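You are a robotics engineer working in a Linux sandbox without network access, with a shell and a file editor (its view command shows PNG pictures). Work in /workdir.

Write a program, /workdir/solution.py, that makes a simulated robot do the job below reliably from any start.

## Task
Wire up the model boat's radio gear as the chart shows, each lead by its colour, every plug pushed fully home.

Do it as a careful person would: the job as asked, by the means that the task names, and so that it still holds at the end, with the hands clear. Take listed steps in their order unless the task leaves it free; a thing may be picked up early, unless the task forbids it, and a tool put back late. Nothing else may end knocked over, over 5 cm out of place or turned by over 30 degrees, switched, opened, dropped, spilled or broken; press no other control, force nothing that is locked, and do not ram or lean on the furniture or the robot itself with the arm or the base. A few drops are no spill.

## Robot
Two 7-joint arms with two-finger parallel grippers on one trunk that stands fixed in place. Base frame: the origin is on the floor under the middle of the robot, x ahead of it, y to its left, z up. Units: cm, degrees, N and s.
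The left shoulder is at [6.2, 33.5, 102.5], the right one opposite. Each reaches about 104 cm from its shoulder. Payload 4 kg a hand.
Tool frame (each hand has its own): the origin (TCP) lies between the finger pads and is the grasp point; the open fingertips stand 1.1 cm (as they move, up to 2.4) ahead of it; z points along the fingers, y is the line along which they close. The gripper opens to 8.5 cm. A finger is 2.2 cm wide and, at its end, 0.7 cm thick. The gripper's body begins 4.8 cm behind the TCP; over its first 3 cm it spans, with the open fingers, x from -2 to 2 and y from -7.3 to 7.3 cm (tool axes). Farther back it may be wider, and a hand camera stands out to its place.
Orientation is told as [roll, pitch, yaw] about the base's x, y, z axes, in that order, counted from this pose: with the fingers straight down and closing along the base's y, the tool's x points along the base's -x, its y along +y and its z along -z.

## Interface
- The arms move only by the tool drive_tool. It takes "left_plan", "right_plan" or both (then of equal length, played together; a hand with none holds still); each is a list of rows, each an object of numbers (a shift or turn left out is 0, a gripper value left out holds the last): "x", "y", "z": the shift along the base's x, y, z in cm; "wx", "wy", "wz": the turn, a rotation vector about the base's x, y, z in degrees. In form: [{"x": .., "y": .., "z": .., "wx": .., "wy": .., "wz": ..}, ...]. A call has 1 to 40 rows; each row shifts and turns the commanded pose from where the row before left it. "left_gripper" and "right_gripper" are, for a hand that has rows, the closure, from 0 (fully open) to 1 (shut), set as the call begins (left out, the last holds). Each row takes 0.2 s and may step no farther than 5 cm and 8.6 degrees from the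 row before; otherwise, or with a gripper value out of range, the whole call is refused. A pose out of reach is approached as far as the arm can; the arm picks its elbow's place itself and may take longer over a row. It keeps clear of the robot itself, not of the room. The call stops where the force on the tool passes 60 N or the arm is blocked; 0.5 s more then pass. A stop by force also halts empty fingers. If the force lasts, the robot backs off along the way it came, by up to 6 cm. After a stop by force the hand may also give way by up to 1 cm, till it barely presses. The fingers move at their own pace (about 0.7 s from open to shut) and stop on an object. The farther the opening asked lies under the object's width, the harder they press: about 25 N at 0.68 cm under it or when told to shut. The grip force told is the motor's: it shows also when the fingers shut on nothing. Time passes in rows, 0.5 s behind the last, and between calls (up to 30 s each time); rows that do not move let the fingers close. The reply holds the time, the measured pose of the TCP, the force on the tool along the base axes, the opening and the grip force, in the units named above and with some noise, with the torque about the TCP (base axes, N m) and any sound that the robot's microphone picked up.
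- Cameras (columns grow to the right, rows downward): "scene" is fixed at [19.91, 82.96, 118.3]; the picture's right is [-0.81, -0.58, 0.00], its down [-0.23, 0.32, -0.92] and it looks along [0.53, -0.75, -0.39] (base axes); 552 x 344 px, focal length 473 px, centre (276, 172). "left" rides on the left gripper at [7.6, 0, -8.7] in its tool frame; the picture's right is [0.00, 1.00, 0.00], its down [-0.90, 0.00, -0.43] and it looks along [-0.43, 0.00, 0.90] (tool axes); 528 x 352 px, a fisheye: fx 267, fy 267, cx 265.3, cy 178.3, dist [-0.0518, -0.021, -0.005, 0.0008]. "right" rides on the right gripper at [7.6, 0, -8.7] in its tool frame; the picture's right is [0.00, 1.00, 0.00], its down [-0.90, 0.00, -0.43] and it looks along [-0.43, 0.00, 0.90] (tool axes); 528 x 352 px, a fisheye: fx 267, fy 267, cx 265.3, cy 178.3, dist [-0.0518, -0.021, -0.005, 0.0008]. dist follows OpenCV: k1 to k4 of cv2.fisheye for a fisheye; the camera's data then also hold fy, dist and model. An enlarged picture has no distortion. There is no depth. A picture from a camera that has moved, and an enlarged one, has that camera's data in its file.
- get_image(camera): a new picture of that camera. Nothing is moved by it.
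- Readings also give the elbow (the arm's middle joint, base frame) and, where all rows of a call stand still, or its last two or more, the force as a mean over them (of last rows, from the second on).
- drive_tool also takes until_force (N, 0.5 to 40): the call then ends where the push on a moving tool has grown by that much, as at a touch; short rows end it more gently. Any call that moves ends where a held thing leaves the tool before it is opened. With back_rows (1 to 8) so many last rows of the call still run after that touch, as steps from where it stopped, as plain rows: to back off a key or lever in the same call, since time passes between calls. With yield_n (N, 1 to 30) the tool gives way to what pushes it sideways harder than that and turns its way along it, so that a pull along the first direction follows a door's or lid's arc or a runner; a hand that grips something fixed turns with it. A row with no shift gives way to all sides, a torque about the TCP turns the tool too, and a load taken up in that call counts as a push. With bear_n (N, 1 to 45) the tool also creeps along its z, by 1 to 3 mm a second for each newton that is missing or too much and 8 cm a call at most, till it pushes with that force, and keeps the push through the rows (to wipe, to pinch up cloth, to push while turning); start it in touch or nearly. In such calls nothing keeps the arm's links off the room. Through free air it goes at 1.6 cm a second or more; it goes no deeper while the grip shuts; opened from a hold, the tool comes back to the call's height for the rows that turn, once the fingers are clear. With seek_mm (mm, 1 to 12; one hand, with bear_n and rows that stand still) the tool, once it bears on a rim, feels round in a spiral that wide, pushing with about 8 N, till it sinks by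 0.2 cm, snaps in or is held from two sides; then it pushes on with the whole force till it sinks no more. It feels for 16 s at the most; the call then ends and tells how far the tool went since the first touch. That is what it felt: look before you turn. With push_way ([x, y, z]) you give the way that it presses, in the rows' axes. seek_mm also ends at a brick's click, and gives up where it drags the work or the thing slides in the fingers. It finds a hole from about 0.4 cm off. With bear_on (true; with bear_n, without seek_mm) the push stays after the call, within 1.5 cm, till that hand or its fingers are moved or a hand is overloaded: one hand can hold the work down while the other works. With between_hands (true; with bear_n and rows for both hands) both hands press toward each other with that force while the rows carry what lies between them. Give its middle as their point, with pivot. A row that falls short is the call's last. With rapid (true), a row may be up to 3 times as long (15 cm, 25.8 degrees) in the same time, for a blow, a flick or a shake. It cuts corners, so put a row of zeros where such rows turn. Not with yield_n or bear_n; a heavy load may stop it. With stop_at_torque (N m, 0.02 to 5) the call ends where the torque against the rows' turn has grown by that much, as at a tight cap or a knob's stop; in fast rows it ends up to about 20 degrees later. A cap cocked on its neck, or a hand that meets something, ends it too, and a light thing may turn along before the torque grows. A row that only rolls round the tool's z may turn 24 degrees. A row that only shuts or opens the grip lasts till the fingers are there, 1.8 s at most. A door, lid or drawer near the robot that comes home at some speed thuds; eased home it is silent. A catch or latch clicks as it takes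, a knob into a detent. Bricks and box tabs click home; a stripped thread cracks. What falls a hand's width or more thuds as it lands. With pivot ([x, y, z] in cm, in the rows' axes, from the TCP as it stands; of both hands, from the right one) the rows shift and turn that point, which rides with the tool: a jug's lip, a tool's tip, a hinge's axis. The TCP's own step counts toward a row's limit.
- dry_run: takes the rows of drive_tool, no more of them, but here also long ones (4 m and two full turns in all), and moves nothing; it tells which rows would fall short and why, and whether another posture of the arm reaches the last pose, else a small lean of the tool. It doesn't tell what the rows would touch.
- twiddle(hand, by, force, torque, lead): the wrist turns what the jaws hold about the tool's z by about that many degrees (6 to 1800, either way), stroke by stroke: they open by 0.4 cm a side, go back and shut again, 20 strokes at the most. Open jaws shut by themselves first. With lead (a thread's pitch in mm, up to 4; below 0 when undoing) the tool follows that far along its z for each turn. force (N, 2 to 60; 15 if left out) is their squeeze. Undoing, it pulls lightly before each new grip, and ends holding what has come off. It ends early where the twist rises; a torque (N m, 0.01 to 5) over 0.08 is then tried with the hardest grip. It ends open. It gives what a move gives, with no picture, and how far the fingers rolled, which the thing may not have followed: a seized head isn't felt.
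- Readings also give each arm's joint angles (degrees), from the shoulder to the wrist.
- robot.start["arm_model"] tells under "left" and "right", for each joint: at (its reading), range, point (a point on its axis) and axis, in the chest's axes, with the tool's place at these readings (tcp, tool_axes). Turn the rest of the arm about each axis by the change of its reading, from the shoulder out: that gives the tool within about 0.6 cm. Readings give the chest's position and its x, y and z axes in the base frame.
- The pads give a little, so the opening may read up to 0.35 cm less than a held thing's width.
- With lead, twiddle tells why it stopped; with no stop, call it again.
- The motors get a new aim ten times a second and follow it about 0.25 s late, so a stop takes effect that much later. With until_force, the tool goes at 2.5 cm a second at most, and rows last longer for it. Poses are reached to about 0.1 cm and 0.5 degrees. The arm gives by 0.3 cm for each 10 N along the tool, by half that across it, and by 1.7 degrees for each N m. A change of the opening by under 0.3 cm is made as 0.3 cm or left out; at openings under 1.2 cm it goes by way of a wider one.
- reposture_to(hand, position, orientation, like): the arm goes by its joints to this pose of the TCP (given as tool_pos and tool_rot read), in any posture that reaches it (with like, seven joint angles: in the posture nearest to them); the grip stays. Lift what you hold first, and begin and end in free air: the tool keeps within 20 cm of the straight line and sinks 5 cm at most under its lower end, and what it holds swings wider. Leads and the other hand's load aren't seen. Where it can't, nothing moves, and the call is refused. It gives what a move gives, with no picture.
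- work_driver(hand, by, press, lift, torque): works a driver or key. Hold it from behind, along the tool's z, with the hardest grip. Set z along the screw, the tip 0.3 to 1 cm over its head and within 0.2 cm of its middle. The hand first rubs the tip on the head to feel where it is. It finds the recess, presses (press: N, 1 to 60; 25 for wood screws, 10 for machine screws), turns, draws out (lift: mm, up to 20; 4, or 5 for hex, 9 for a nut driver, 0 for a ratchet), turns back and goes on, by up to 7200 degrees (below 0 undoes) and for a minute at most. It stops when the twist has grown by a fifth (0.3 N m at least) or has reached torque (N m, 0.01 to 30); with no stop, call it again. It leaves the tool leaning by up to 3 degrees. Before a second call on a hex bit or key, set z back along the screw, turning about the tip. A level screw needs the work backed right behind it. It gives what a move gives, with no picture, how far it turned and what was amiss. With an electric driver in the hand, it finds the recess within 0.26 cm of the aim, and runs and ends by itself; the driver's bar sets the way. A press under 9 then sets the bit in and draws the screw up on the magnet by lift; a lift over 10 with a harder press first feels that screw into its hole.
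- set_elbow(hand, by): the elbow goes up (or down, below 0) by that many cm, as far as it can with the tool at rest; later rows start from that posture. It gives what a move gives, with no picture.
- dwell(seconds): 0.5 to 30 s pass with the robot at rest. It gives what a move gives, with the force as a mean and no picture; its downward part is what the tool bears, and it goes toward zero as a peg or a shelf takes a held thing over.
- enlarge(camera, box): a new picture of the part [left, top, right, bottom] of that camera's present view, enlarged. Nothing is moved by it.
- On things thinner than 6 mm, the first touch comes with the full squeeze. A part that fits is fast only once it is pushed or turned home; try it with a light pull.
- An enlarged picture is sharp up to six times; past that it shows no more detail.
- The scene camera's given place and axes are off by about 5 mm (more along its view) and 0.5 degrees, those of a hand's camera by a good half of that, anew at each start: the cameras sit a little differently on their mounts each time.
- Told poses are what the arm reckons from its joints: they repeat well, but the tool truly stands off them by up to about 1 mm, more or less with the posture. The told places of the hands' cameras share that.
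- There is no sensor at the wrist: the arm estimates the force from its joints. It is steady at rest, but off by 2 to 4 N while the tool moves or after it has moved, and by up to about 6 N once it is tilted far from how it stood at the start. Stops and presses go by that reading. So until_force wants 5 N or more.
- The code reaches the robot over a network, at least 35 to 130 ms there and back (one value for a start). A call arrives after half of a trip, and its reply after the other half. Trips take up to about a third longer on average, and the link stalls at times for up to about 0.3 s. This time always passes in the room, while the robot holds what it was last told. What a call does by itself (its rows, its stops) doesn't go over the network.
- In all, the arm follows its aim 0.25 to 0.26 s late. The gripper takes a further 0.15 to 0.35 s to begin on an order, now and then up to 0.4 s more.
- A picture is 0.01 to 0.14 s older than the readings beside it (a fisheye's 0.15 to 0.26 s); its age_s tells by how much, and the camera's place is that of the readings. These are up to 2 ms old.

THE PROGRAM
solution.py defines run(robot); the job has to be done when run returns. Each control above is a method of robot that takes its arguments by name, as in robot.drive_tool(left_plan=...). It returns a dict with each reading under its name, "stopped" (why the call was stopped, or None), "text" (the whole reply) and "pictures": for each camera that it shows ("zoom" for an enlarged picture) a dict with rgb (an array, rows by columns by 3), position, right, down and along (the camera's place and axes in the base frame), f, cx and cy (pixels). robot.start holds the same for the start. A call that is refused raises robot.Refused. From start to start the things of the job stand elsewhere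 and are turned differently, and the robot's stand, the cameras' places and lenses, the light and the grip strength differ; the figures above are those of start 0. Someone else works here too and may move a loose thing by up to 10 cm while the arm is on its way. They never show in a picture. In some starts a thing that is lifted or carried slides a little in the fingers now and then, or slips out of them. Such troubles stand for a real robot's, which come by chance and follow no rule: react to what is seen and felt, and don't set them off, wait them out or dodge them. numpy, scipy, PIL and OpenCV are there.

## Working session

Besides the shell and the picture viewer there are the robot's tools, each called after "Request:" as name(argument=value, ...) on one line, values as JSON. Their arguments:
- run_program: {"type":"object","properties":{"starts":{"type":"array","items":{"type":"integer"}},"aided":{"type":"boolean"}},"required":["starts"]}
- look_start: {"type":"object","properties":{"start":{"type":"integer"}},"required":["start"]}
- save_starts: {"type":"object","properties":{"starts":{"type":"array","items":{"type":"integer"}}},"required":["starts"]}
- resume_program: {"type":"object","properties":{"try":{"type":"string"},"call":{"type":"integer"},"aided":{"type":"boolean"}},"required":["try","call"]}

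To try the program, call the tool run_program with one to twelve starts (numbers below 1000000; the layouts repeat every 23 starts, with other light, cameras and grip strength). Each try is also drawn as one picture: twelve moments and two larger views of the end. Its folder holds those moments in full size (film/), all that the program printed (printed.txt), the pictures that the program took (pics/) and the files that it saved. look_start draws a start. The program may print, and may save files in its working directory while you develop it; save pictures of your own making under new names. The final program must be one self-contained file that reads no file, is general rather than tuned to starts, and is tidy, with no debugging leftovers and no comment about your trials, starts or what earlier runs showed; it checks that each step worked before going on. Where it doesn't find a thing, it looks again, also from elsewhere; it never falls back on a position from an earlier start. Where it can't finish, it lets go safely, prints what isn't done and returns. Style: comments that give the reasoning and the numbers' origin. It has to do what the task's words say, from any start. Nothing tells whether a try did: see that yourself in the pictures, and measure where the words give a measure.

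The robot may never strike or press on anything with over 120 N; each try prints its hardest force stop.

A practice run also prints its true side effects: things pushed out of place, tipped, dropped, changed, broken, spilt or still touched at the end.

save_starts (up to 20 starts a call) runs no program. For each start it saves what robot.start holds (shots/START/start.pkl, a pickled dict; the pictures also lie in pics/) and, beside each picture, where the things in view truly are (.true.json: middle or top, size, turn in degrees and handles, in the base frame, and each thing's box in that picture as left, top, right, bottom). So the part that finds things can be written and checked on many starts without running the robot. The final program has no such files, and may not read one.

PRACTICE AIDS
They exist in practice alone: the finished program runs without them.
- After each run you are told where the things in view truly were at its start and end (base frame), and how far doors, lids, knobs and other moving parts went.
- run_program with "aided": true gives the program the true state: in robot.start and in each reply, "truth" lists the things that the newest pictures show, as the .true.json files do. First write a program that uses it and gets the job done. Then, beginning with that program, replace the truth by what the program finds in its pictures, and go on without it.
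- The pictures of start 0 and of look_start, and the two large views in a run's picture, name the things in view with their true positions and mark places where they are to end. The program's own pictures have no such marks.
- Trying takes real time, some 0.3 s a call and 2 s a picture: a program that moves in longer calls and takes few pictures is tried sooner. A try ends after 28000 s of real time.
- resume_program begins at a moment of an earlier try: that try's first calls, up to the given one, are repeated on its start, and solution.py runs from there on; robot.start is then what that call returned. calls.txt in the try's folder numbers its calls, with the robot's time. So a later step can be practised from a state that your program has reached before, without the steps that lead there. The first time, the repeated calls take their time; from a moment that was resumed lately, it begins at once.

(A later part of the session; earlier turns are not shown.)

```bash
cd /workdir && sed -n 381,760p src/f_job.py; cat src/t_run.py
```

```text
            shots.append((arms.pose(hand), arms.picture(hand, HAND_BOX)))
            seen, score = find_hold(colour, hold, shots, 30)
            note("  hold", round(score, 2), hold.at, round(hold.tilt, 1), "=>", seen.at, round(seen.tilt, 1), truth_hold(colour, shots[-1][0]))  #DBG
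            keep("hold", dict(colour=colour, hand=hand, at=hold.at, tilt=hold.tilt, pose=shots[-1][0]))  #DBG
            if len(shots) == 3 or (score > HOLD_SEEN and abs(seen.tilt - hold.tilt) < 8 and abs(seen.ahead - hold.ahead) < 0.35):
                return seen if score > HOLD_SEEN else hold
            # An edge behind the plug, such as the aerial's, can mislead.  It shifts when the hand does.
            sideways = 0.8 * arms.axes(hand)[:, 1] * (arms.tcp(hand)[2] > self.board.table + 10)
            arms.step(hand, [(sideways + UP) / 2] * 2 + [()] * 2)

    def swing(self, hold, turning, pose, leaning):
        """Swing the hand forward at `turning`, unless it is already leaning, and go on to `pose`.

        The wrist goes through its stretched position on the way.  It does so without flipping
        if the hand swings in the arm's own plane, with the elbow up.
        """
        arms, hand = self.arms, self.hand
        outward = arms.outward(hand, turning)
        for _ in range(3):
            if not leaning:
                arms.go(hand, hold.pose(turning, outward, 8 + hold.tilt), step=2.0)
                arms.settle_posture(hand)
                arms.call("set_elbow", hand=hand, by=30)
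            if arms.pose(hand)[2] < 55:
                arms.move({hand: [hold.pose(turning - 2 * heading(outward), outward, 60 + hold.tilt)]}, step=2.0)
            arms.move({hand: [pose]}, step=2.0)
            if arms.is_at(hand, pose) and abs(arms.pose(hand)[2] - pose[2]) < 3 and abs(arms.joints(hand)[4]) < 145:
                return
            note("  flipped", arms.joints(hand))  #DBG
            leaning = False
        raise Setback(f"the {hand} wrist does not come round")

    def swivel(self, colour, hold, tip, yaw, lean):
        """Set the pin against a module's back and push on till the plug has turned in the pads to a good tilt."""
        arms, hand, board, ahead = self.arms, self.hand, self.board, heading(yaw)
        self.carry(colour, *[hold.on_tip(colour, tip + off * ahead, yaw, lean) for off in (1.2, 0.5)], step=0.5, until_force=BUMP)
        # Turned far, the barrel works toward the pads' end, where it gives all at once; more so with a long pin.
        tilt = BEST_TILT - 3 * (colour not in POWER_LEADS) - 2 * (hold.tilt < -6)
        aim, rest = hold.swivelled(tilt), arms.force(hand)

        def still_to_go():
            return board.to_board(aim.tip(colour, arms.pose(hand)))[0] - MODULE_X[1] - 0.12  # less the tip's own radius

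        # It takes about 15 N, under which the hand rises by itself as much as the plug stands up.
        pushed = 0.0
        while still_to_go() > 0.06 and pushed < 5 and np.linalg.norm(arms.force(hand) - rest) < 34 and self.holding():
            push = np.clip(0.7 * still_to_go() + 0.06, 0.12, 0.7 if pushed < 1 else 0.35)
            arms.step(hand, [-push / 3 * ahead] * 3)
            pushed += push
        note("  swivel", round(pushed, 2), round(still_to_go(), 2), arms.force(hand) - rest)  #DBG
        arms.step(hand, [0.6 * ahead + 0.15 * UP] * 4 + [()])
        return self.check_hold(colour, aim)

    def feel_module(self, colour, hold, socket, yaw, side):
        """Set the pin down just behind the socket.  Returns the true hold, and the hole (None if it is covered).

        The touch tells how far along the camera's line of sight the pin is.  Pin and hole
        are then measured in one picture and on one level, so the camera's own errors drop out.
        """
        arms, hand, lean, ahead = self.arms, self.hand, UPRIGHT - hold.tilt, heading(yaw)
        top = self.board.socket(socket)
        spot = top + 0.85 * ahead - RING_HEIGHT * UP
        self.carry(colour, hold.on_tip(colour, spot + side * ahead + 4.5 * UP, yaw, lean))
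        self.carry(colour, *[hold.on_tip(colour, spot + off * ahead + 0.8 * UP, yaw, lean) for off in (side, 0.0)], step=0.5, until_force=BUMP)
        self.lower(hold.on_tip(colour, spot, yaw, lean), 0.8, start=0.8)
        view = arms.picture(hand, HAND_BOX)
        seen, score = find_hold(colour, hold, [(arms.pose(hand), view)], 9)
        note("  hold", round(score, 2), hold.at, round(hold.tilt, 1), "=>", seen.at, round(seen.tilt, 1), truth_hold(colour, arms.pose(hand)))  #DBG
        hold, hole = seen if score > HOLD_CLEAR else hold, find_hole(view, top, HOLE_RADIUS[colour in POWER_LEADS], 0.45)
        low = hold.tip(colour, arms.pose(hand))[2] - spot[2]
        hold = hold.lowered(np.clip(low, -0.6, 0.6), arms.pose(hand))
        note("  hole", None if hole is None else hole - top, "low", round(low, 2), hold.at, "F", arms.force(hand))  #DBG
        arms.step(hand, [0.25 * UP] * 2)
        return hold, hole

    def plug_in(self, colour, hold, hole, yaw):
        """Put the pin into the hole and push till it snaps.  If it does not, take it out again."""
        arms, hand, lean = self.arms, self.hand, UPRIGHT - hold.tilt
        aim = hold.on_tip(colour, hole, yaw, lean)
        self.carry(colour, raised(aim, 0.45), step=0.5)
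        arms.heard.discard("snap")
        rest = arms.force(hand)
        self.lower(aim, PIN_LENGTH[colour in POWER_LEADS], start=0.25)
        off = hold.tip(colour, arms.pose(hand)) - hole
        note("  first", off, truth_hold(colour, arms.pose(hand)))  #DBG
        if off[2] > -0.22:  # on the rim
            arms.step(hand, [()] * 3, bear_n=9, seek_mm=3, push_way=[0, 0, -1])
            off = hold.tip(colour, arms.pose(hand)) - hole
            note("  seek", off, round(arms.pose(hand)[2] + hold.tilt, 1), arms.heard, truth_hold(colour, arms.pose(hand)))  #DBG
        # A plug that is pushed sideways or stands 3 degrees askew jams: give way, and lean it to either side.
        for pitch in (UPRIGHT, UPRIGHT + 3, UPRIGHT - 2):
            if "snap" not in arms.heard and off[2] < -0.22:
                pose = arms.pose(hand)
                aside = 0.025 * (arms.force(hand) - rest) * [1, 1, 0] * (pitch != UPRIGHT)
                turn = np.clip(pitch - hold.tilt - pose[2], -6, 6) * arms.axes(hand)[:, 1]
                arms.step(hand, [np.r_[aside, turn] / 3] * 3 + [()] * 3, bear_n=PUSH, push_way=list(unit(straight_push(pose))),
                          pivot=list(hold.tip(colour, pose) - pose[0]))
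                note("  push", arms.heard, hold.tip(colour, arms.pose(hand)) - hole, round(arms.pose(hand)[2] + hold.tilt, 1), truth_hold(colour, arms.pose(hand)))  #DBG
        unload = -GIVE * max(0.0, arms.force(hand)[2] - rest[2] - 3) * straight_push(arms.pose(hand))
        arms.step(hand, [unload / 2] * 2)
        home = "snap" in arms.heard
        if not home:
            self.pull_out()
        return home

    def pull_out(self):
        """Draw the held plug out of its socket; returns whether it had been latched."""
        heard, self.arms.heard = self.arms.heard, set()
        self.arms.step(self.hand, [0.4 * UP] * 6)
        popped, self.arms.heard = "pop" in self.arms.heard, heard
        return popped

    def let_go(self):
        """Open the fingers round an upright plug and draw them away from it."""
        arms, hand = self.arms, self.hand
        arms.grip(hand, APPROACH_GAP)
        arms.step(hand, [0.15 * UP - 0.6 * heading(arms.pose(hand)[1])] * 6)

    # ------------------------------------------------------------ plugs that have come loose

    def open_holes(self, sockets):
        """Those of these sockets whose hole shows from two sides.  (From one, a plug's tail can look like a hole.)"""
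        left, found = sorted(sockets, key=lambda s: -SIDE[self.hand] * SOCKETS[s][0]), set()
        while left:
            group = [s for s in left if abs(SOCKETS[s][0] - SOCKETS[left[0]][0]) < 17]
            left, shown = left[len(group):], Counter()
            middle = self.board.to_base([0.0, (SOCKETS[group[0]][0] + SOCKETS[group[-1]][0]) / 2, 4.0])
            for views_left, offset in ((2, (2, 0)), (1, (-6, 7)), (0, (-6, -7))):
                view = self.picture_from(middle, 11.0, offset, 26.0)
                shown.update(s for s in group if find_hole(view, self.board.socket(s), HOLE_RADIUS[LEAD_OF[s] in POWER_LEADS], 0.2) is not None)
                if all(shown[s] >= 2 or shown[s] + views_left < 2 for s in group):
                    break
            note("  shown", dict(shown))  #DBG
            found |= {s for s in group if shown[s] >= 2}
        note("INSPECT", found)  #DBG
        return found

    def standing_proud(self):
        """The filled sockets in which no plug is seen to be fully home, from low views along the front of the board.

        With the camera on the robot's side and looking between the fingers, the hand can stay almost upright.
        """
        arms, board, proud = self.arms, self.board, set()
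        for hand in sorted(HANDS, key=lambda h: h != self.hand):
            row, seats = [s for s in SOCKETS if s in self.filled and (board.socket(s)[1] > 0) == (hand == "left")], {}
            for socket in row[::SIDE[hand]]:
                top = board.socket(socket)
                pose = looking_at(top + UP, 27.0, arms.outward(hand, top) - 155 * SIDE[hand], -25.0, BETWEEN_FINGERS)
                if not seats:
                    self.bring_out(hand)
                    arms.go(hand, raised(pose, 12.0), gap=8.5)
                arms.go(hand, pose)
                seats[socket] = find_seat(LEAD_OF[socket], arms.picture_of(hand, top + UP, 3.5), top)
            note("  seats", hand, {s: (round(float(a), 2), round(float(b), 2)) for s, (a, b) in seats.items()})  #DBG
            if seats:
                arms.go(hand, raised(arms.pose(hand), 12.0))
                # What all of them have in common is the arm's own error.
                usual = np.median([0.0] + [lift for lift, score in seats.values() if score > SEAT_SEEN])
                proud |= {s for s, (lift, score) in seats.items() if score < SEAT_SEEN or lift - usual > PROUD * (1 + (s in self.redone))}
        return proud

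    def inspect(self):
        """Are all plugs that were put in still home?  A cord that catches in another's loop can draw its plugs up."""
        proud = self.standing_proud()
        note("INSPECT proud", proud)  #DBG
        self.filled -= self.open_holes(proud)
        for socket in sorted(proud & self.filled):
            self.replug(socket)
        return not proud

    def mend(self, colour):
        """A plug was heard to unlatch during work on this lead: find out which."""
        self.arms.heard.discard("pop")
        if self.inspect():  # it does not show, so try the likeliest
            middle = np.mean([SOCKETS[s][0] for s in CHART[colour]])
            for socket in sorted(self.filled, key=lambda s: (LEAD_OF[s] != colour, abs(SOCKETS[s][0] - middle)))[:4]:
                if not self.replug(socket):
                    break

    def unplug(self, socket):
        """Take out the plug that stands in this socket; returns its hold, and whether it had been latched."""
        arms, board, top = self.arms, self.board, self.board.socket(socket)
        self.bring_out("left" if top[1] > 0 else "right")
        hand, hold = self.hand, self.planner.hold(self.behind(socket), BEST_TILT)
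        pose = hold.pose(top + (BARREL_HALF + 0.25) * UP, self.planner.socket_yaw(hand, socket, hold), 90.0)
        self.swing(hold, board.to_base([6.0, SOCKETS[socket][0], CARRY_HEIGHT + 8]), raised(drawn_back(pose, 3.0), 9.0), False)
        arms.go(hand, drawn_back(pose, 3.0), pose, gap=APPROACH_GAP, step=0.5, until_force=BUMP)
        arms.grip(hand, 0.0)
        if not self.holding():
            raise Setback(f"the fingers did not close on a plug in {socket}")
        self.filled.discard(socket)
        return hold, self.pull_out()

    def behind(self, socket):
        """A plug for this socket, lying on the table behind it."""
        return Plug(LEAD_OF[socket], [*self.board.to_base([CLEAR_BEHIND, SOCKETS[socket][0], BARREL_RADIUS]), 0.0, 0.0])

    def replug(self, socket):
        """Take the plug that stands in this socket out and put it in afresh; returns whether it had been latched."""
        note("REPLUG", socket)  #DBG
        self.redone.add(socket)
        hold, latched = self.unplug(socket)
        with self.putting_back(self.behind(socket), Hold(hold.at, 0.0)):
            self.deliver(LEAD_OF[socket], hold, socket, upright=True)
        return latched

    # ------------------------------------------------------------ plugs that lie badly

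    def lay_out(self, socket, loose):
        """Get a lead's loose end into the open, wherever it is, by the end that is in this socket.

        That is taken out and lifted over the loose plug till it hangs clear of the other leads.  The hand
        then comes down and away along the board, which lays it flat, and plugs its own end in again.
        """
        arms, board, colour, y = self.arms, self.board, LEAD_OF[socket], SOCKETS[socket][0]
        laid = self.free_place(self.behind(socket), lambda place: abs(board.to_board(place.at)[1] - y) > 10)
        beside = board.to_board(laid.at)[1]
        end = board.to_base([10.0, beside - 24 * np.sign(beside - y), CARRY_HEIGHT])
        way = unit((laid.at - end) * [1, 1, 0])
        under = np.r_[loose[0].at[:2], board.table] if loose else board.to_base([BOARD_BACK, y, 0.0])
        note("LAYOUT", socket, laid.pose)  #DBG
        hold, _ = self.unplug(socket)
        self.last_seen[colour] = laid.at
        with self.putting_back(self.behind(socket), Hold(hold.at, 0.0)):
            self.carry(colour, raised(arms.pose(self.hand), 4.0))
            self.rise()
            hang = HANG_HEIGHT * UP - HANG_OUT * way
            for at in (under + hang - 4 * UP, under + hang + LOOP_HEIGHT * UP, laid.at + hang + 9 * UP, laid.at + hang,
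                       laid.at + hang - 2 * way - 9 * UP, end):
                self.carry(colour, hold.pose(at, bearing(way), 15 + hold.tilt), step=0.5, until_force=BUMP)
                arms.call("get_image", camera="scene"); note("  hang", truth_of(colour))  #DBG
            self.deliver(colour, self.check_hold(colour, hold), socket)

    def lay_down(self, laid, hold):
        """Carry the held plug to where it is to lie, lower it till it or a fingertip touches, and let go."""
        arms, pose = self.arms, self.planner.grasp(self.hand, laid, hold)
        at = arms.tcp(self.hand)
        if np.linalg.norm(at - pose[0]) < 12 and self.board.to_board(at)[0] > BOARD_BACK + 1:
            arms.go(self.hand, raised(pose, 3.0), step=0.5, until_force=BUMP)  # low, so that its mate stays where it is
        else:
            self.hover(pose)
        self.lower(pose, 0.5, start=1.5)
        arms.grip(self.hand, APPROACH_GAP)
        self.last_seen[laid.colour] = np.mean([laid.at] + [p.at for p in self.planner.loose if p.colour == laid.colour][:1], axis=0)
        self.rise()

    def free_place(self, plug, fits, look=True):
        """Choose a place for this plug on the table behind the board, from a new look or the latest."""
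        board, anchor = self.board, self.anchor(plug.colour)
        middle = board.to_base([15.0, board.to_board(plug.at if anchor is None else (plug.at + anchor) / 2)[1], 0.0])
        if look:
            self.look(middle, 19.0)
        cords = self.cords(middle, 19.0, board.table + np.arange(0.2, 4.0, 0.6), plug.colour)
        return self.planner.open_place(plug, anchor, cords, fits)

    def can_lay(self, hand, plug, hold, laid):
        pose = self.planner.grasp(hand, laid, hold)
        return self.planner.reaches(hand, pose) and self.planner.room(pose, plug) > 0.4

    @contextmanager
    def putting_back(self, plug, hold):
        """After a setback, lay down the plug if it is still held: in the open if there is a place, else as `plug`."""
        try:
            yield
        except Setback as setback:
            note("  trouble:", setback)  #DBG
            if self.holding():
                self.rise()
                laid = plug
                with suppress(Setback):
                    laid = self.free_place(plug, lambda place: self.can_lay(self.hand, plug, hold, place), look=False)
                self.lay_down(laid, hold)
            raise

    def shift(self, hand, plug, hold, laid):
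        """Take a plug as best it can be taken, and lay it down in a better place."""
        note("SHIFT", plug.colour, hand, plug.pose, hold.tilt, "to", laid.pose)  #DBG
        self.bring_out(hand)
        with self.putting_back(plug, hold):
            self.lay_down(laid, self.pick_up(plug, hold))

    def fetch(self, plug):
        """Bring a plug that the fingers cannot get at into the open by its cord.

        Held much more than 5 cm behind it, a plug whose mate is in does not follow, but rolls back.
        """
        arms, planner, board = self.arms, self.planner, self.board
        path = trace_cord(plug, self.views, board, 12.0 if self.anchor(plug.colour) is None else 5.5)
        note("FETCH", plug.colour, plug.pose, len(path))  #DBG
        options = []
        for k in range(2, len(path) - 1):
            if abs(path[k + 1, 2] - path[k - 1, 2]) > 1.5 * TRACE_STEP:  # too steep to be taken from above
                continue
            at = np.r_[path[k, :2], max(path[k, 2], board.floor(path[k] + 0.3 * UP) + 0.15)]
            others = self.cords(at, 3.0, at[2] + np.arange(-1.0, 3.0, 0.5), plug.colour)
            for hand in HANDS:
                for turn in (0, 180):
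                    piece = Plug(plug.colour, [*at, bearing(path[k + 1] - path[k - 1]) + turn, 0.0])
                    cost, hold = planner.best_hold(hand, piece, {0: 0, -10: 1, 10: 1, -20: 3, 20: 3}, (0.0, -0.7, 0.7), 1.6)
                    if hold is not None and hold.at[2] < FINGERTIP - 0.08:
                        cost += 0.6 * k + 40 * clutter(piece, others, True) + 5 * max(hold.at[2], 2.0) + 0.1 * abs(at[1] - arms.shoulder[hand][1])
                        options.append((cost + 0.03 * abs(wrap(piece.yaw - arms.outward(hand, at))) + 3 * self.chance.random(), hand, piece, hold, turn))
        if not options:
            raise Setback(f"the {plug.colour} plug cannot be reached")
        _, hand, piece, hold, turn = min(options, key=lambda option: option[0])
        span, start = np.linalg.norm(plug.at - piece.at), planner.grasp(hand, piece, hold)

        def end_for(laid):
            yaw = start[1] + wrap(laid.yaw + turn - start[1])
            return Hold(hold.at, 0.0).pose(laid.at - span * laid.pin + (0.5 + 0.2 * span) * UP, yaw, 0.0)

        def fits(laid):
            end = end_for(laid)
            return (abs(end[1] - arms.outward(hand, end[0])) < YAW_RANGE and arms.stretch(hand, end) < ARM_LENGTH + 3
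                    and planner.room(end, plug) > 0.5)

        laid = self.free_place(plug, fits)
        note("  pinch", hand, piece.pose, hold.tilt, hold.at, "to", laid.pose)  #DBG
        self.bring_out(hand)
        self.hover(start, gap=APPROACH_GAP)
        arms.picture(hand, CLOSE_BOX)  #DBG
        self.lower(start, 0.2)
        arms.grip(hand, 0.0)
        if not 0.1 < arms.gap(hand) < 0.7:
            raise Setback("the fingers did not close on the cord")
        # A plug that is on or before the board has to be lifted over the modules.
        behind = board.to_board(plug.at)[0] > BOARD_BACK
        end, height = end_for(laid), max(start[0][2] + 2, board.table + (5.0 + 0.4 * span if behind else 11.0 + 0.6 * span))
        self.last_seen[plug.colour] = laid.at
        arms.go(hand, raised(start, height - start[0][2]), raised(end, height - end[0][2]), end, step=0.5, until_force=BUMP)
        arms.grip(hand, APPROACH_GAP)
        self.rise()

    def rise(self):
        """From anywhere low, up into free air with the fingers down."""
        arms, hand = self.arms, self.hand
        at, yaw, lean = arms.pose(hand)
        high = np.r_[at[:2], max(at[2], self.board.table + 22)]
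        outward = arms.outward(hand, at)
        if lean < 56:
            arms.move({hand: [drawn_back((at, yaw, lean), 3.0), (high, yaw, lean), (high, yaw, min(lean, 12.0))]})
        else:
            arms.move({hand: [(at + 3 * UP - heading(yaw), yaw, lean - 10), (at + 8 * UP + heading(outward), outward, 55.0),
                              (high + 4 * heading(outward), outward, 12.0)]}, step=2.0)
        if arms.tcp(hand)[2] > self.board.table + 18 and arms.pose(hand)[2] < 30:
            arms.settle_posture(hand)

    def recover(self):
        """After a setback: let go, and get clear."""
        if self.hand is not None and self.arms.tcp(self.hand)[2] < self.board.table + 21:
            self.arms.grip(self.hand, APPROACH_GAP)
            self.rise()


def straight_push(pose):
    """The way to drive an upright plug so that it is pushed straight down.

    Under the load the hand swings up about the wrist and the arm, which carries the fingers forward.
    """
    return -UP - 0.7 * np.tan(np.radians(90 - pose[2])) * heading(pose[1])


def settle(plug, board, error):
    """A plug seen too high by `error`.  If it then seems to lie on what is under it, it does so exactly."""
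    height = plug.at[2] - error
    tilt = np.radians(abs(plug.pitch) if abs(plug.pitch) > 5 else 0.0)
    length = BARREL_HALF + PIN_LENGTH[plug.colour in POWER_LEADS]
    rest = board.floor(plug.at + 0.5 * UP) + max(BARREL_RADIUS * np.cos(tilt) + BARREL_HALF * np.sin(tilt), length * np.sin(tilt))
    pose = [*plug.at[:2], rest if height < rest + 0.25 else height, plug.yaw, plug.pitch if tilt else 0.0]
    return Plug(plug.colour, pose, plug.score)


def run(robot):
    job = Job(robot)
    job.attempt(job.wire)
    if job.planner is not None:
        job.attempt(job.park, HANDS)
    for colour in CHART:
        for socket in job.missing(colour):
            print(f"not done: the {colour} lead is not plugged into {socket}")
    print(len(job.filled), round(_time.time() - _T0))  #DBG
```

```bash
cd /workdir && cat src/c_plugs.py
```

```text
# ---------------------------------------------------------------- finding plugs

class Plug:
    """A plug: the middle of its barrel, the bearing of its tail and how far the tail is raised."""

    def __init__(self, colour, pose, score=1.0):
        self.colour, self.score = colour, score
        self.pose = np.array(pose, float)
        self.at, self.yaw, self.pitch = self.pose[:3], self.pose[3], self.pose[4]
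        self.pin = pin_way(self.pose)


def pin_way(poses):
    pitch = np.radians(poses[..., 4:])
    return -np.cos(pitch) * heading(poses[..., 3]) - np.sin(pitch) * UP


def colour_map(view, colour):
    """A picture that is about 1 higher on a lead of this colour than beside it."""
    if colour not in view.maps:
        rgb = cv2.GaussianBlur(view.rgb.astype(np.float32), (0, 0), 0.7) * view.gain
        if colour == "white":  # white is told by being brighter than what is next to it, in light or shade
            view.maps[colour] = np.log(rgb.min(2) + 10.0) / 0.3
        else:
            hue, saturation, value = cv2.split(cv2.cvtColor(rgb, cv2.COLOR_RGB2HSV))
            middle, tolerance = HUES[colour]
            view.maps[colour] = (ramp(-np.abs(wrap(hue - middle)), -1.5 * tolerance, -tolerance)
                                 * ramp(saturation, 0.25, 0.6) * ramp(value, 10, 25)).astype(np.float32)
    return view.maps[colour]


def table_gain(view, board):
    """Channel gains that make the bare table grey, which takes out the camera's colour cast."""
    grid = level_grid(board.to_base([20.0, board.to_board(view.at)[1], 0.0]), 9.0, 0.3)
    rgb = view.sample(view.rgb, grid)[view.sees(grid)].astype(np.float32) + 1.0
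    lit = rgb[rgb.sum(1) >= np.median(rgb.sum(1))]
    tint = np.median(lit / lit.mean(1, keepdims=True), axis=0)
    return np.clip(1.0 / tint, 0.85, 1.18).astype(np.float32)


# A plug's outline.  Flanks: place along the axis, radius.  Rims: place, radius, and angles round
# the half of the rim that shows, without its middle, which the pin or the cord hides.
FLANKS = [(t, 0.64) for t in (-1.0, -0.5, 0.0, 0.5, 1.0)] + [(-1.7, 0.33), (-2.1, 0.28)]
RIMS = [(BARREL_HALF, 0.63, (30, 55, 125, 150)), (-BARREL_HALF, 0.6, (20, 40, 140, 160))]


def outline(poses, eye, flanks=FLANKS, rims=RIMS):
    """Points on the outline of plugs as seen from `eye`, and the outward direction at each."""
    middle, pin = poses[:, None, :3], pin_way(poses)[:, None]
    side = unit(np.cross(pin, middle - eye))
    along, radius = np.array(flanks).T[..., None]
    points = [middle + along * pin + sign * radius * side for sign in (-1, 1)]
    normals = [np.broadcast_to(sign * side, points[0].shape) for sign in (-1, 1)]
    for along, radius, angles in rims:
        end = middle + along * pin
        sight = unit(end - eye)
        squash = (sight * pin).sum(-1, keepdims=True)
        outward = np.sign(along) * unit(pin - squash * sight)
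        turn = np.radians(angles)[:, None]
        points.append(end + radius * (np.cos(turn) * side + np.abs(squash) * np.sin(turn) * outward))
        normals.append(unit(np.abs(squash) * np.cos(turn) * side + np.sin(turn) * outward))
    return np.concatenate(points, 1), np.concatenate(normals, 1)


def likeness(poses, colour, views, probes=(0.06, 0.14, 0.28)):
    """For each view and pose, how much of the outline has the colour inside and not outside."""
    scores = []
    for view in views:
        points, normals = outline(poses, view.at)
        image = colour_map(view, colour)
        steps = [view.sample(image, points - d * normals) - view.sample(image, points + d * normals) for d in probes]
        scores.append((np.clip(steps, -0.3, 1.0) * view.sees(points)).mean((0, 2)))
    return np.array(scores)


def climb(score, start, spread, rounds=9, count=160):
    """Maximise by drawing trials round the best ones so far (the cross-entropy method)."""
    chance = np.random.default_rng(0)
    best, shape = np.array(start, float), np.diag(np.square(spread)) + 1e-12 * np.eye(len(start))
    for _ in range(rounds):
        trials = best + chance.normal(size=(count, len(best))) @ np.linalg.cholesky(shape).T
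        top = trials[np.argsort(-score(trials))[:count // 8]]
        shape = 0.3 * shape + 0.7 * (top - best).T @ (top - best) / len(top)
        best = top.mean(0)
    return best


def fit_plug(plug, views, spread):
    """The pose near `plug` that suits the views best."""
    def score(poses):
        stray = ((poses - plug.pose) / np.maximum(spread, 1e-3)) ** 2
        return likeness(poses, plug.colour, views).mean(0) - 0.002 * stray.sum(1)

    pose = climb(score, plug.pose, spread)
    return Plug(plug.colour, pose, likeness(pose[None], plug.colour, views).mean())


def fullness(pose, colour, view):
    """Share of the barrel's inside that stands out from its surroundings; lettering has gaps."""
    image, pin = colour_map(view, colour), pin_way(pose)
    side = unit(np.cross(pin, pose[:3] - view.at))
    inside = pose[:3] + np.linspace(-1.2, 1.2, 17)[:, None, None] * pin + np.linspace(-0.4, 0.4, 7)[:, None] * side
    points, normals = outline(pose[None], view.at)
    inside, around = view.sample(image, inside), np.median(view.sample(image, points + 0.3 * normals))
    return np.mean(inside - around > 0.5 * max(np.percentile(inside, 75) - around, 0.3)) ** 2


def cord_sign(plug, views):
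    """How clearly a cord leaves the tail, 3.4 cm from the middle, where a pin would have ended."""
    fan = np.repeat(plug.pose[None, None], 5, 0).repeat(25, 1)
    fan[..., 3] += np.linspace(-30, 30, 25)
    fan[..., 4] += np.linspace(-8, 8, 5)[:, None]
    ridges = [v.sample(colour_map(v, plug.colour), plug.at - 3.4 * pin_way(fan)) for v in views]
    return np.mean([np.minimum(r.max(1) - np.median(r, axis=1), 1.0) for r in ridges])


def disc(radius):
    size = 2 * int(round(radius)) + 1
    return cv2.getStructuringElement(cv2.MORPH_ELLIPSE, (size, size))


def find_plugs(colour, views, board, spot, half):
    """All plugs of this colour within `half` of `spot` that two of the views agree on, the clearest first."""
    step, found = 0.12, []
    grid = level_grid(np.r_[spot[:2], board.table + BARREL_RADIUS], half + 3.0, step)
    for view in views:
        # Barrels are wider than cords and narrower than modules or the chart's fields.
        flat = view.sample(colour_map(view, colour), grid)
        blobs = cv2.morphologyEx(flat, cv2.MORPH_OPEN, disc(0.4 / step)) - cv2.morphologyEx(flat, cv2.MORPH_OPEN, disc(1.0 / step))
        blobs = cv2.GaussianBlur(np.minimum(blobs, 1.0) * view.sees(grid), (0, 0), 0.6 / step)
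        peaks = (blobs == cv2.dilate(blobs, disc(1.2 / step))) & (blobs > 0.25) & board.open_to_plugs(grid)
        for peak in grid[peaks][np.argsort(-blobs[peaks])][:10]:
            seeing = [v for v in views if v.sees(peak, 8)]
            if len(seeing) < 2 or any(np.linalg.norm(view.slide(p.at, peak[2]) - peak) < 1.3 for p in found):
                continue
            # One view gives the line of sight; the others tell how high on it the plug is.
            places = np.array([view.slide(peak, board.table + h) for h in np.arange(BARREL_RADIUS, 9.0, 0.55)])
            poses = np.array([[*at, yaw, pitch] for at in places[board.clearance(places) > 0.2]
                              for yaw in range(0, 360, 15) for pitch in (0, 35, 70)])
            if not len(poses):
                continue
            rough = likeness(poses, colour, seeing, (0.35,)).mean(0)
            if rough.max() < PLUG_SEEN:
                continue
            ends = [fit_plug(Plug(colour, pose), seeing, [0.3, 0.3, 0.4, 10, 12])
                    for pose in (poses[rough.argmax()], poses[rough.argmax()] * [1, 1, 1, 1, -1] + [0, 0, 0, 180, 0])]
            for end in ends:  # a plug is as sure as its second best view
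                scores = likeness(end.pose[None], colour, seeing)[:, 0] * [fullness(end.pose, colour, v) for v in seeing]
                end.score = np.sort(scores)[-2] * (0.6 + 0.4 * cord_sign(end, seeing)) * (end.pitch > -45)
            plug = max(ends, key=lambda p: p.score)
            if (plug.score > PLUG_SEEN and plug.at[2] > board.table and board.open_to_plugs(plug.at)
                    and board.clearance(plug.at) > 0.3 and all(np.linalg.norm(plug.at - p.at) > 1.1 for p in found)):
                found.append(plug)
    return sorted(found, key=lambda p: -p.score)


TRACE_STEP = 0.6


def streak_map(view, colour, spot):
    """Like colour_map, from 0 to 1, but only for what is under 2 cm wide at the distance of `spot`."""
    width = int(2.0 * view.focal[0] / ((spot - view.at) @ view.axes[:, 2])) | 1
    streaks = cv2.morphologyEx(colour_map(view, colour), cv2.MORPH_TOPHAT, np.ones((width, width), np.uint8))
    return ramp(streaks, 0.4, 1.2) if colour == "white" else streaks


def cord_points(colour, views, spot, half, heights):
    """Places (x, y) round `spot` where all views show this lead at one of these heights."""
    streaks = [cv2.dilate(streak_map(v, colour, spot), disc(2)) for v in views]
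    points = [np.full((1, 2), 1e3)]
    for height in heights:
        grid = level_grid(np.r_[spot[:2], height], half, 0.15)
        seen = np.array([v.sees(grid) for v in views])
        shown = np.array([v.sample(s, grid) > 0.5 for v, s in zip(views, streaks)])
        points.append(grid[(shown | ~seen).all(0) & (2 * seen.sum(0) > len(views))][:, :2])
    return np.concatenate(points)


def trace_cord(plug, views, board, length):
    """Points along the cord from a plug's tail on, as far as it shows within this length (a beam search)."""
    step, bends = TRACE_STEP, np.random.default_rng(0).normal(size=(60, 3)) * 0.25
    streaks = [cv2.GaussianBlur(streak_map(v, plug.colour, plug.at), (0, 0), 1.5) for v in views]
    paths, ways = (plug.at - RELIEF_END * plug.pin)[None, None], -plug.pin[None]
    totals, shown = np.zeros(1), np.ones((1, 1))
    for _ in range(int(length / step)):
        next_ways = unit(ways[:, None] + bends)
        ends = paths[:, -1:] + step * next_ways
        seen = np.mean([v.sample(s, ends) * v.sees(ends) for v, s in zip(views, streaks)], axis=0)
        buried = (ends[..., 2] < board.table - 0.1) | (board.clearance(ends) < -0.2)
        gains = totals[:, None] + seen - 0.8 * ((next_ways - ways[:, None]) ** 2).sum(-1) - buried
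        i, j = np.unravel_index(np.argsort(-gains.ravel())[:80], gains.shape)
        paths, shown = np.concatenate([paths[i], ends[i, j, None]], 1), np.c_[shown[i], seen[i, j]]
        ways, totals = next_ways[i, j], gains[i, j]
    lost = np.flatnonzero(np.convolve(shown[0], np.ones(3) / 3, "valid") < 0.4)
    return paths[0, :lost[0] + 1] if len(lost) else paths[0]


def believable(plug, views, board):
    """A plug that does not show clearly has to lie on something and have a cord.

    White lettering on the modules and the chart, and the light along the board's edge, can pass for a white plug.
    """
    lying = 0.35 < plug.at[2] - board.floor(plug.at) < 1.8 and -15 < plug.pitch < 45
    if plug.colour != "white":
        sure, likely = plug.score > PLUG_SURE, plug.score > PLUG_LIKELY and lying
    else:
        behind = board.to_board(plug.at)[0] - BOARD_BACK
        sure, likely = plug.score > 0.8 and lying and behind > 0, plug.score > 0.6 and lying and 2 < behind < 19
    return sure or (likely and len(trace_cord(plug, views, board, 6.0)) > 7)


def edge_map(view, blur):
    """The direction of edges as (cos, sin) of twice its angle, about 1 long on any clear edge, faint or strong."""
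    if blur not in view.maps:
        log = np.log(cv2.GaussianBlur(view.rgb.astype(np.float32), (0, 0), 1.2) + 15.0)
        dx, dy = (cv2.Sobel(log, cv2.CV_32F, *order, scale=0.125) for order in ((1, 0), (0, 1)))
        power = (dx ** 2 + dy ** 2).sum(2)
        doubled = np.dstack([(dx ** 2 - dy ** 2).sum(2), 2 * (dx * dy).sum(2)])
        scale = (power + cv2.dilate(power, disc(3))) / 2 + 0.015 ** 2  # the last is the pictures' grain
        view.maps[blur] = cv2.GaussianBlur(doubled / scale[..., None], (0, 0), blur)
    return view.maps[blur]


def edge_share(poses, colour, view, blur):
    """Like likeness, for one close view.

    The glossy barrel and the pin mirror what is round them, so here any edge that runs the right way
    counts, also those inside the outline (at angles below 0).
    """
    shoulder, tip = PIN_RIMS[colour in POWER_LEADS]
    flanks = [(-2.2, 0.26), (-1.85, 0.31), shoulder]
    rims = [(BARREL_HALF, 0.63, (25, 40, 55, 70, 110, 125, 140, 155)), (-1.33, 0.61, (20, 35, 50, 130, 145, 160)),
            (*shoulder, (30, 50, 130, 150)), (*tip, (60, 80, 100, 120))]
    inner = [(-1.24, 0.63, (-30, -50, -70, -90, -110, -130, -150)), (-1.33, 0.38, (-50, -90, -130)), (-RELIEF_END, 0.24, (-50, -90, -130))]
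    points, normals = outline(poses, view.at, flanks, rims + inner)
    x, y = np.moveaxis(unit(view.project(points + 0.01 * normals) - view.project(points)), -1, 0)
    along = (view.sample(edge_map(view, blur), points) * np.dstack([x * x - y * y, 2 * x * y])).sum(-1)
    return 1.2 * along.mean(1) + 0.2 * likeness(poses, colour, [view], (0.06,))[0]


def find_hold(colour, hold, shots, leeway):
    """How the plug lies between the fingers in these (pose, view) pairs, and how well that shows.

    One camera cannot tell how far along its line of sight the plug is; that is taken from `hold`.
    The plug may have turned by `leeway` degrees since, and have slid by 0.04 cm for each of them.
    """
    def in_tool(x):
        """x: slide along the plug, place across the jaws, depth, tilt (about the pads' middle)."""
        tilt = np.radians(x[:, 3:])
        pin = np.c_[-np.cos(tilt), 0 * tilt, np.sin(tilt)]
        return hold.pivot * [1, 0, 1] + (hold.ahead + x[:, :1]) * pin + np.c_[0 * tilt, x[:, 1:3]]

    def shown(x, blur):
        return np.mean([edge_share(np.c_[at + in_tool(x) @ tool_axes(yaw, lean).T, np.full(len(x), yaw), lean + x[:, 3]], colour, view, blur)
                        for (at, yaw, lean), view in shots], axis=0)

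    def score(x, blur=1.5):
        return shown(x, blur) - 0.004 * (((x - [0, 0, 0, hold.tilt]) / [0.6, 0.2, 0.05, 12]) ** 2).sum(1)

    trials = lattice(0.04 * np.arange(-leeway, leeway + 1, 2), np.arange(-0.24, 0.25, 0.08), 0.0, hold.tilt + np.arange(-leeway, leeway + 1, 3))
    x = climb(score, trials[score(trials, 2.5).argmax()], [0.08, 0.04, 0.03, 3.0])
    at = in_tool(x[None])[0]
    return Hold(at - (at - CAMERA_AT) * x[2] / (at - CAMERA_AT)[2], x[3]), shown(x[None], 1.5)[0]


def find_seat(colour, view, top):
    """How far a plug stands over the socket's rim at `top`, from a low view, and how well it shows."""
    across = bearing(top - view.at) + 90
    lift, aside, slant = lattice(np.arange(-0.3, 0.8, 0.03), np.arange(-0.24, 0.25, 0.03), np.arange(-4.0, 4.1, 2.0)).T
    poses = np.c_[top + np.outer(lift, UP) + np.outer(aside, heading(across)), np.full(len(lift), across), 90 + slant]
    poses[:, :3] -= BARREL_HALF * pin_way(poses)
    scores = edge_share(poses, colour, view, 1.5)
    return lift[scores.argmax()], scores.max()
```

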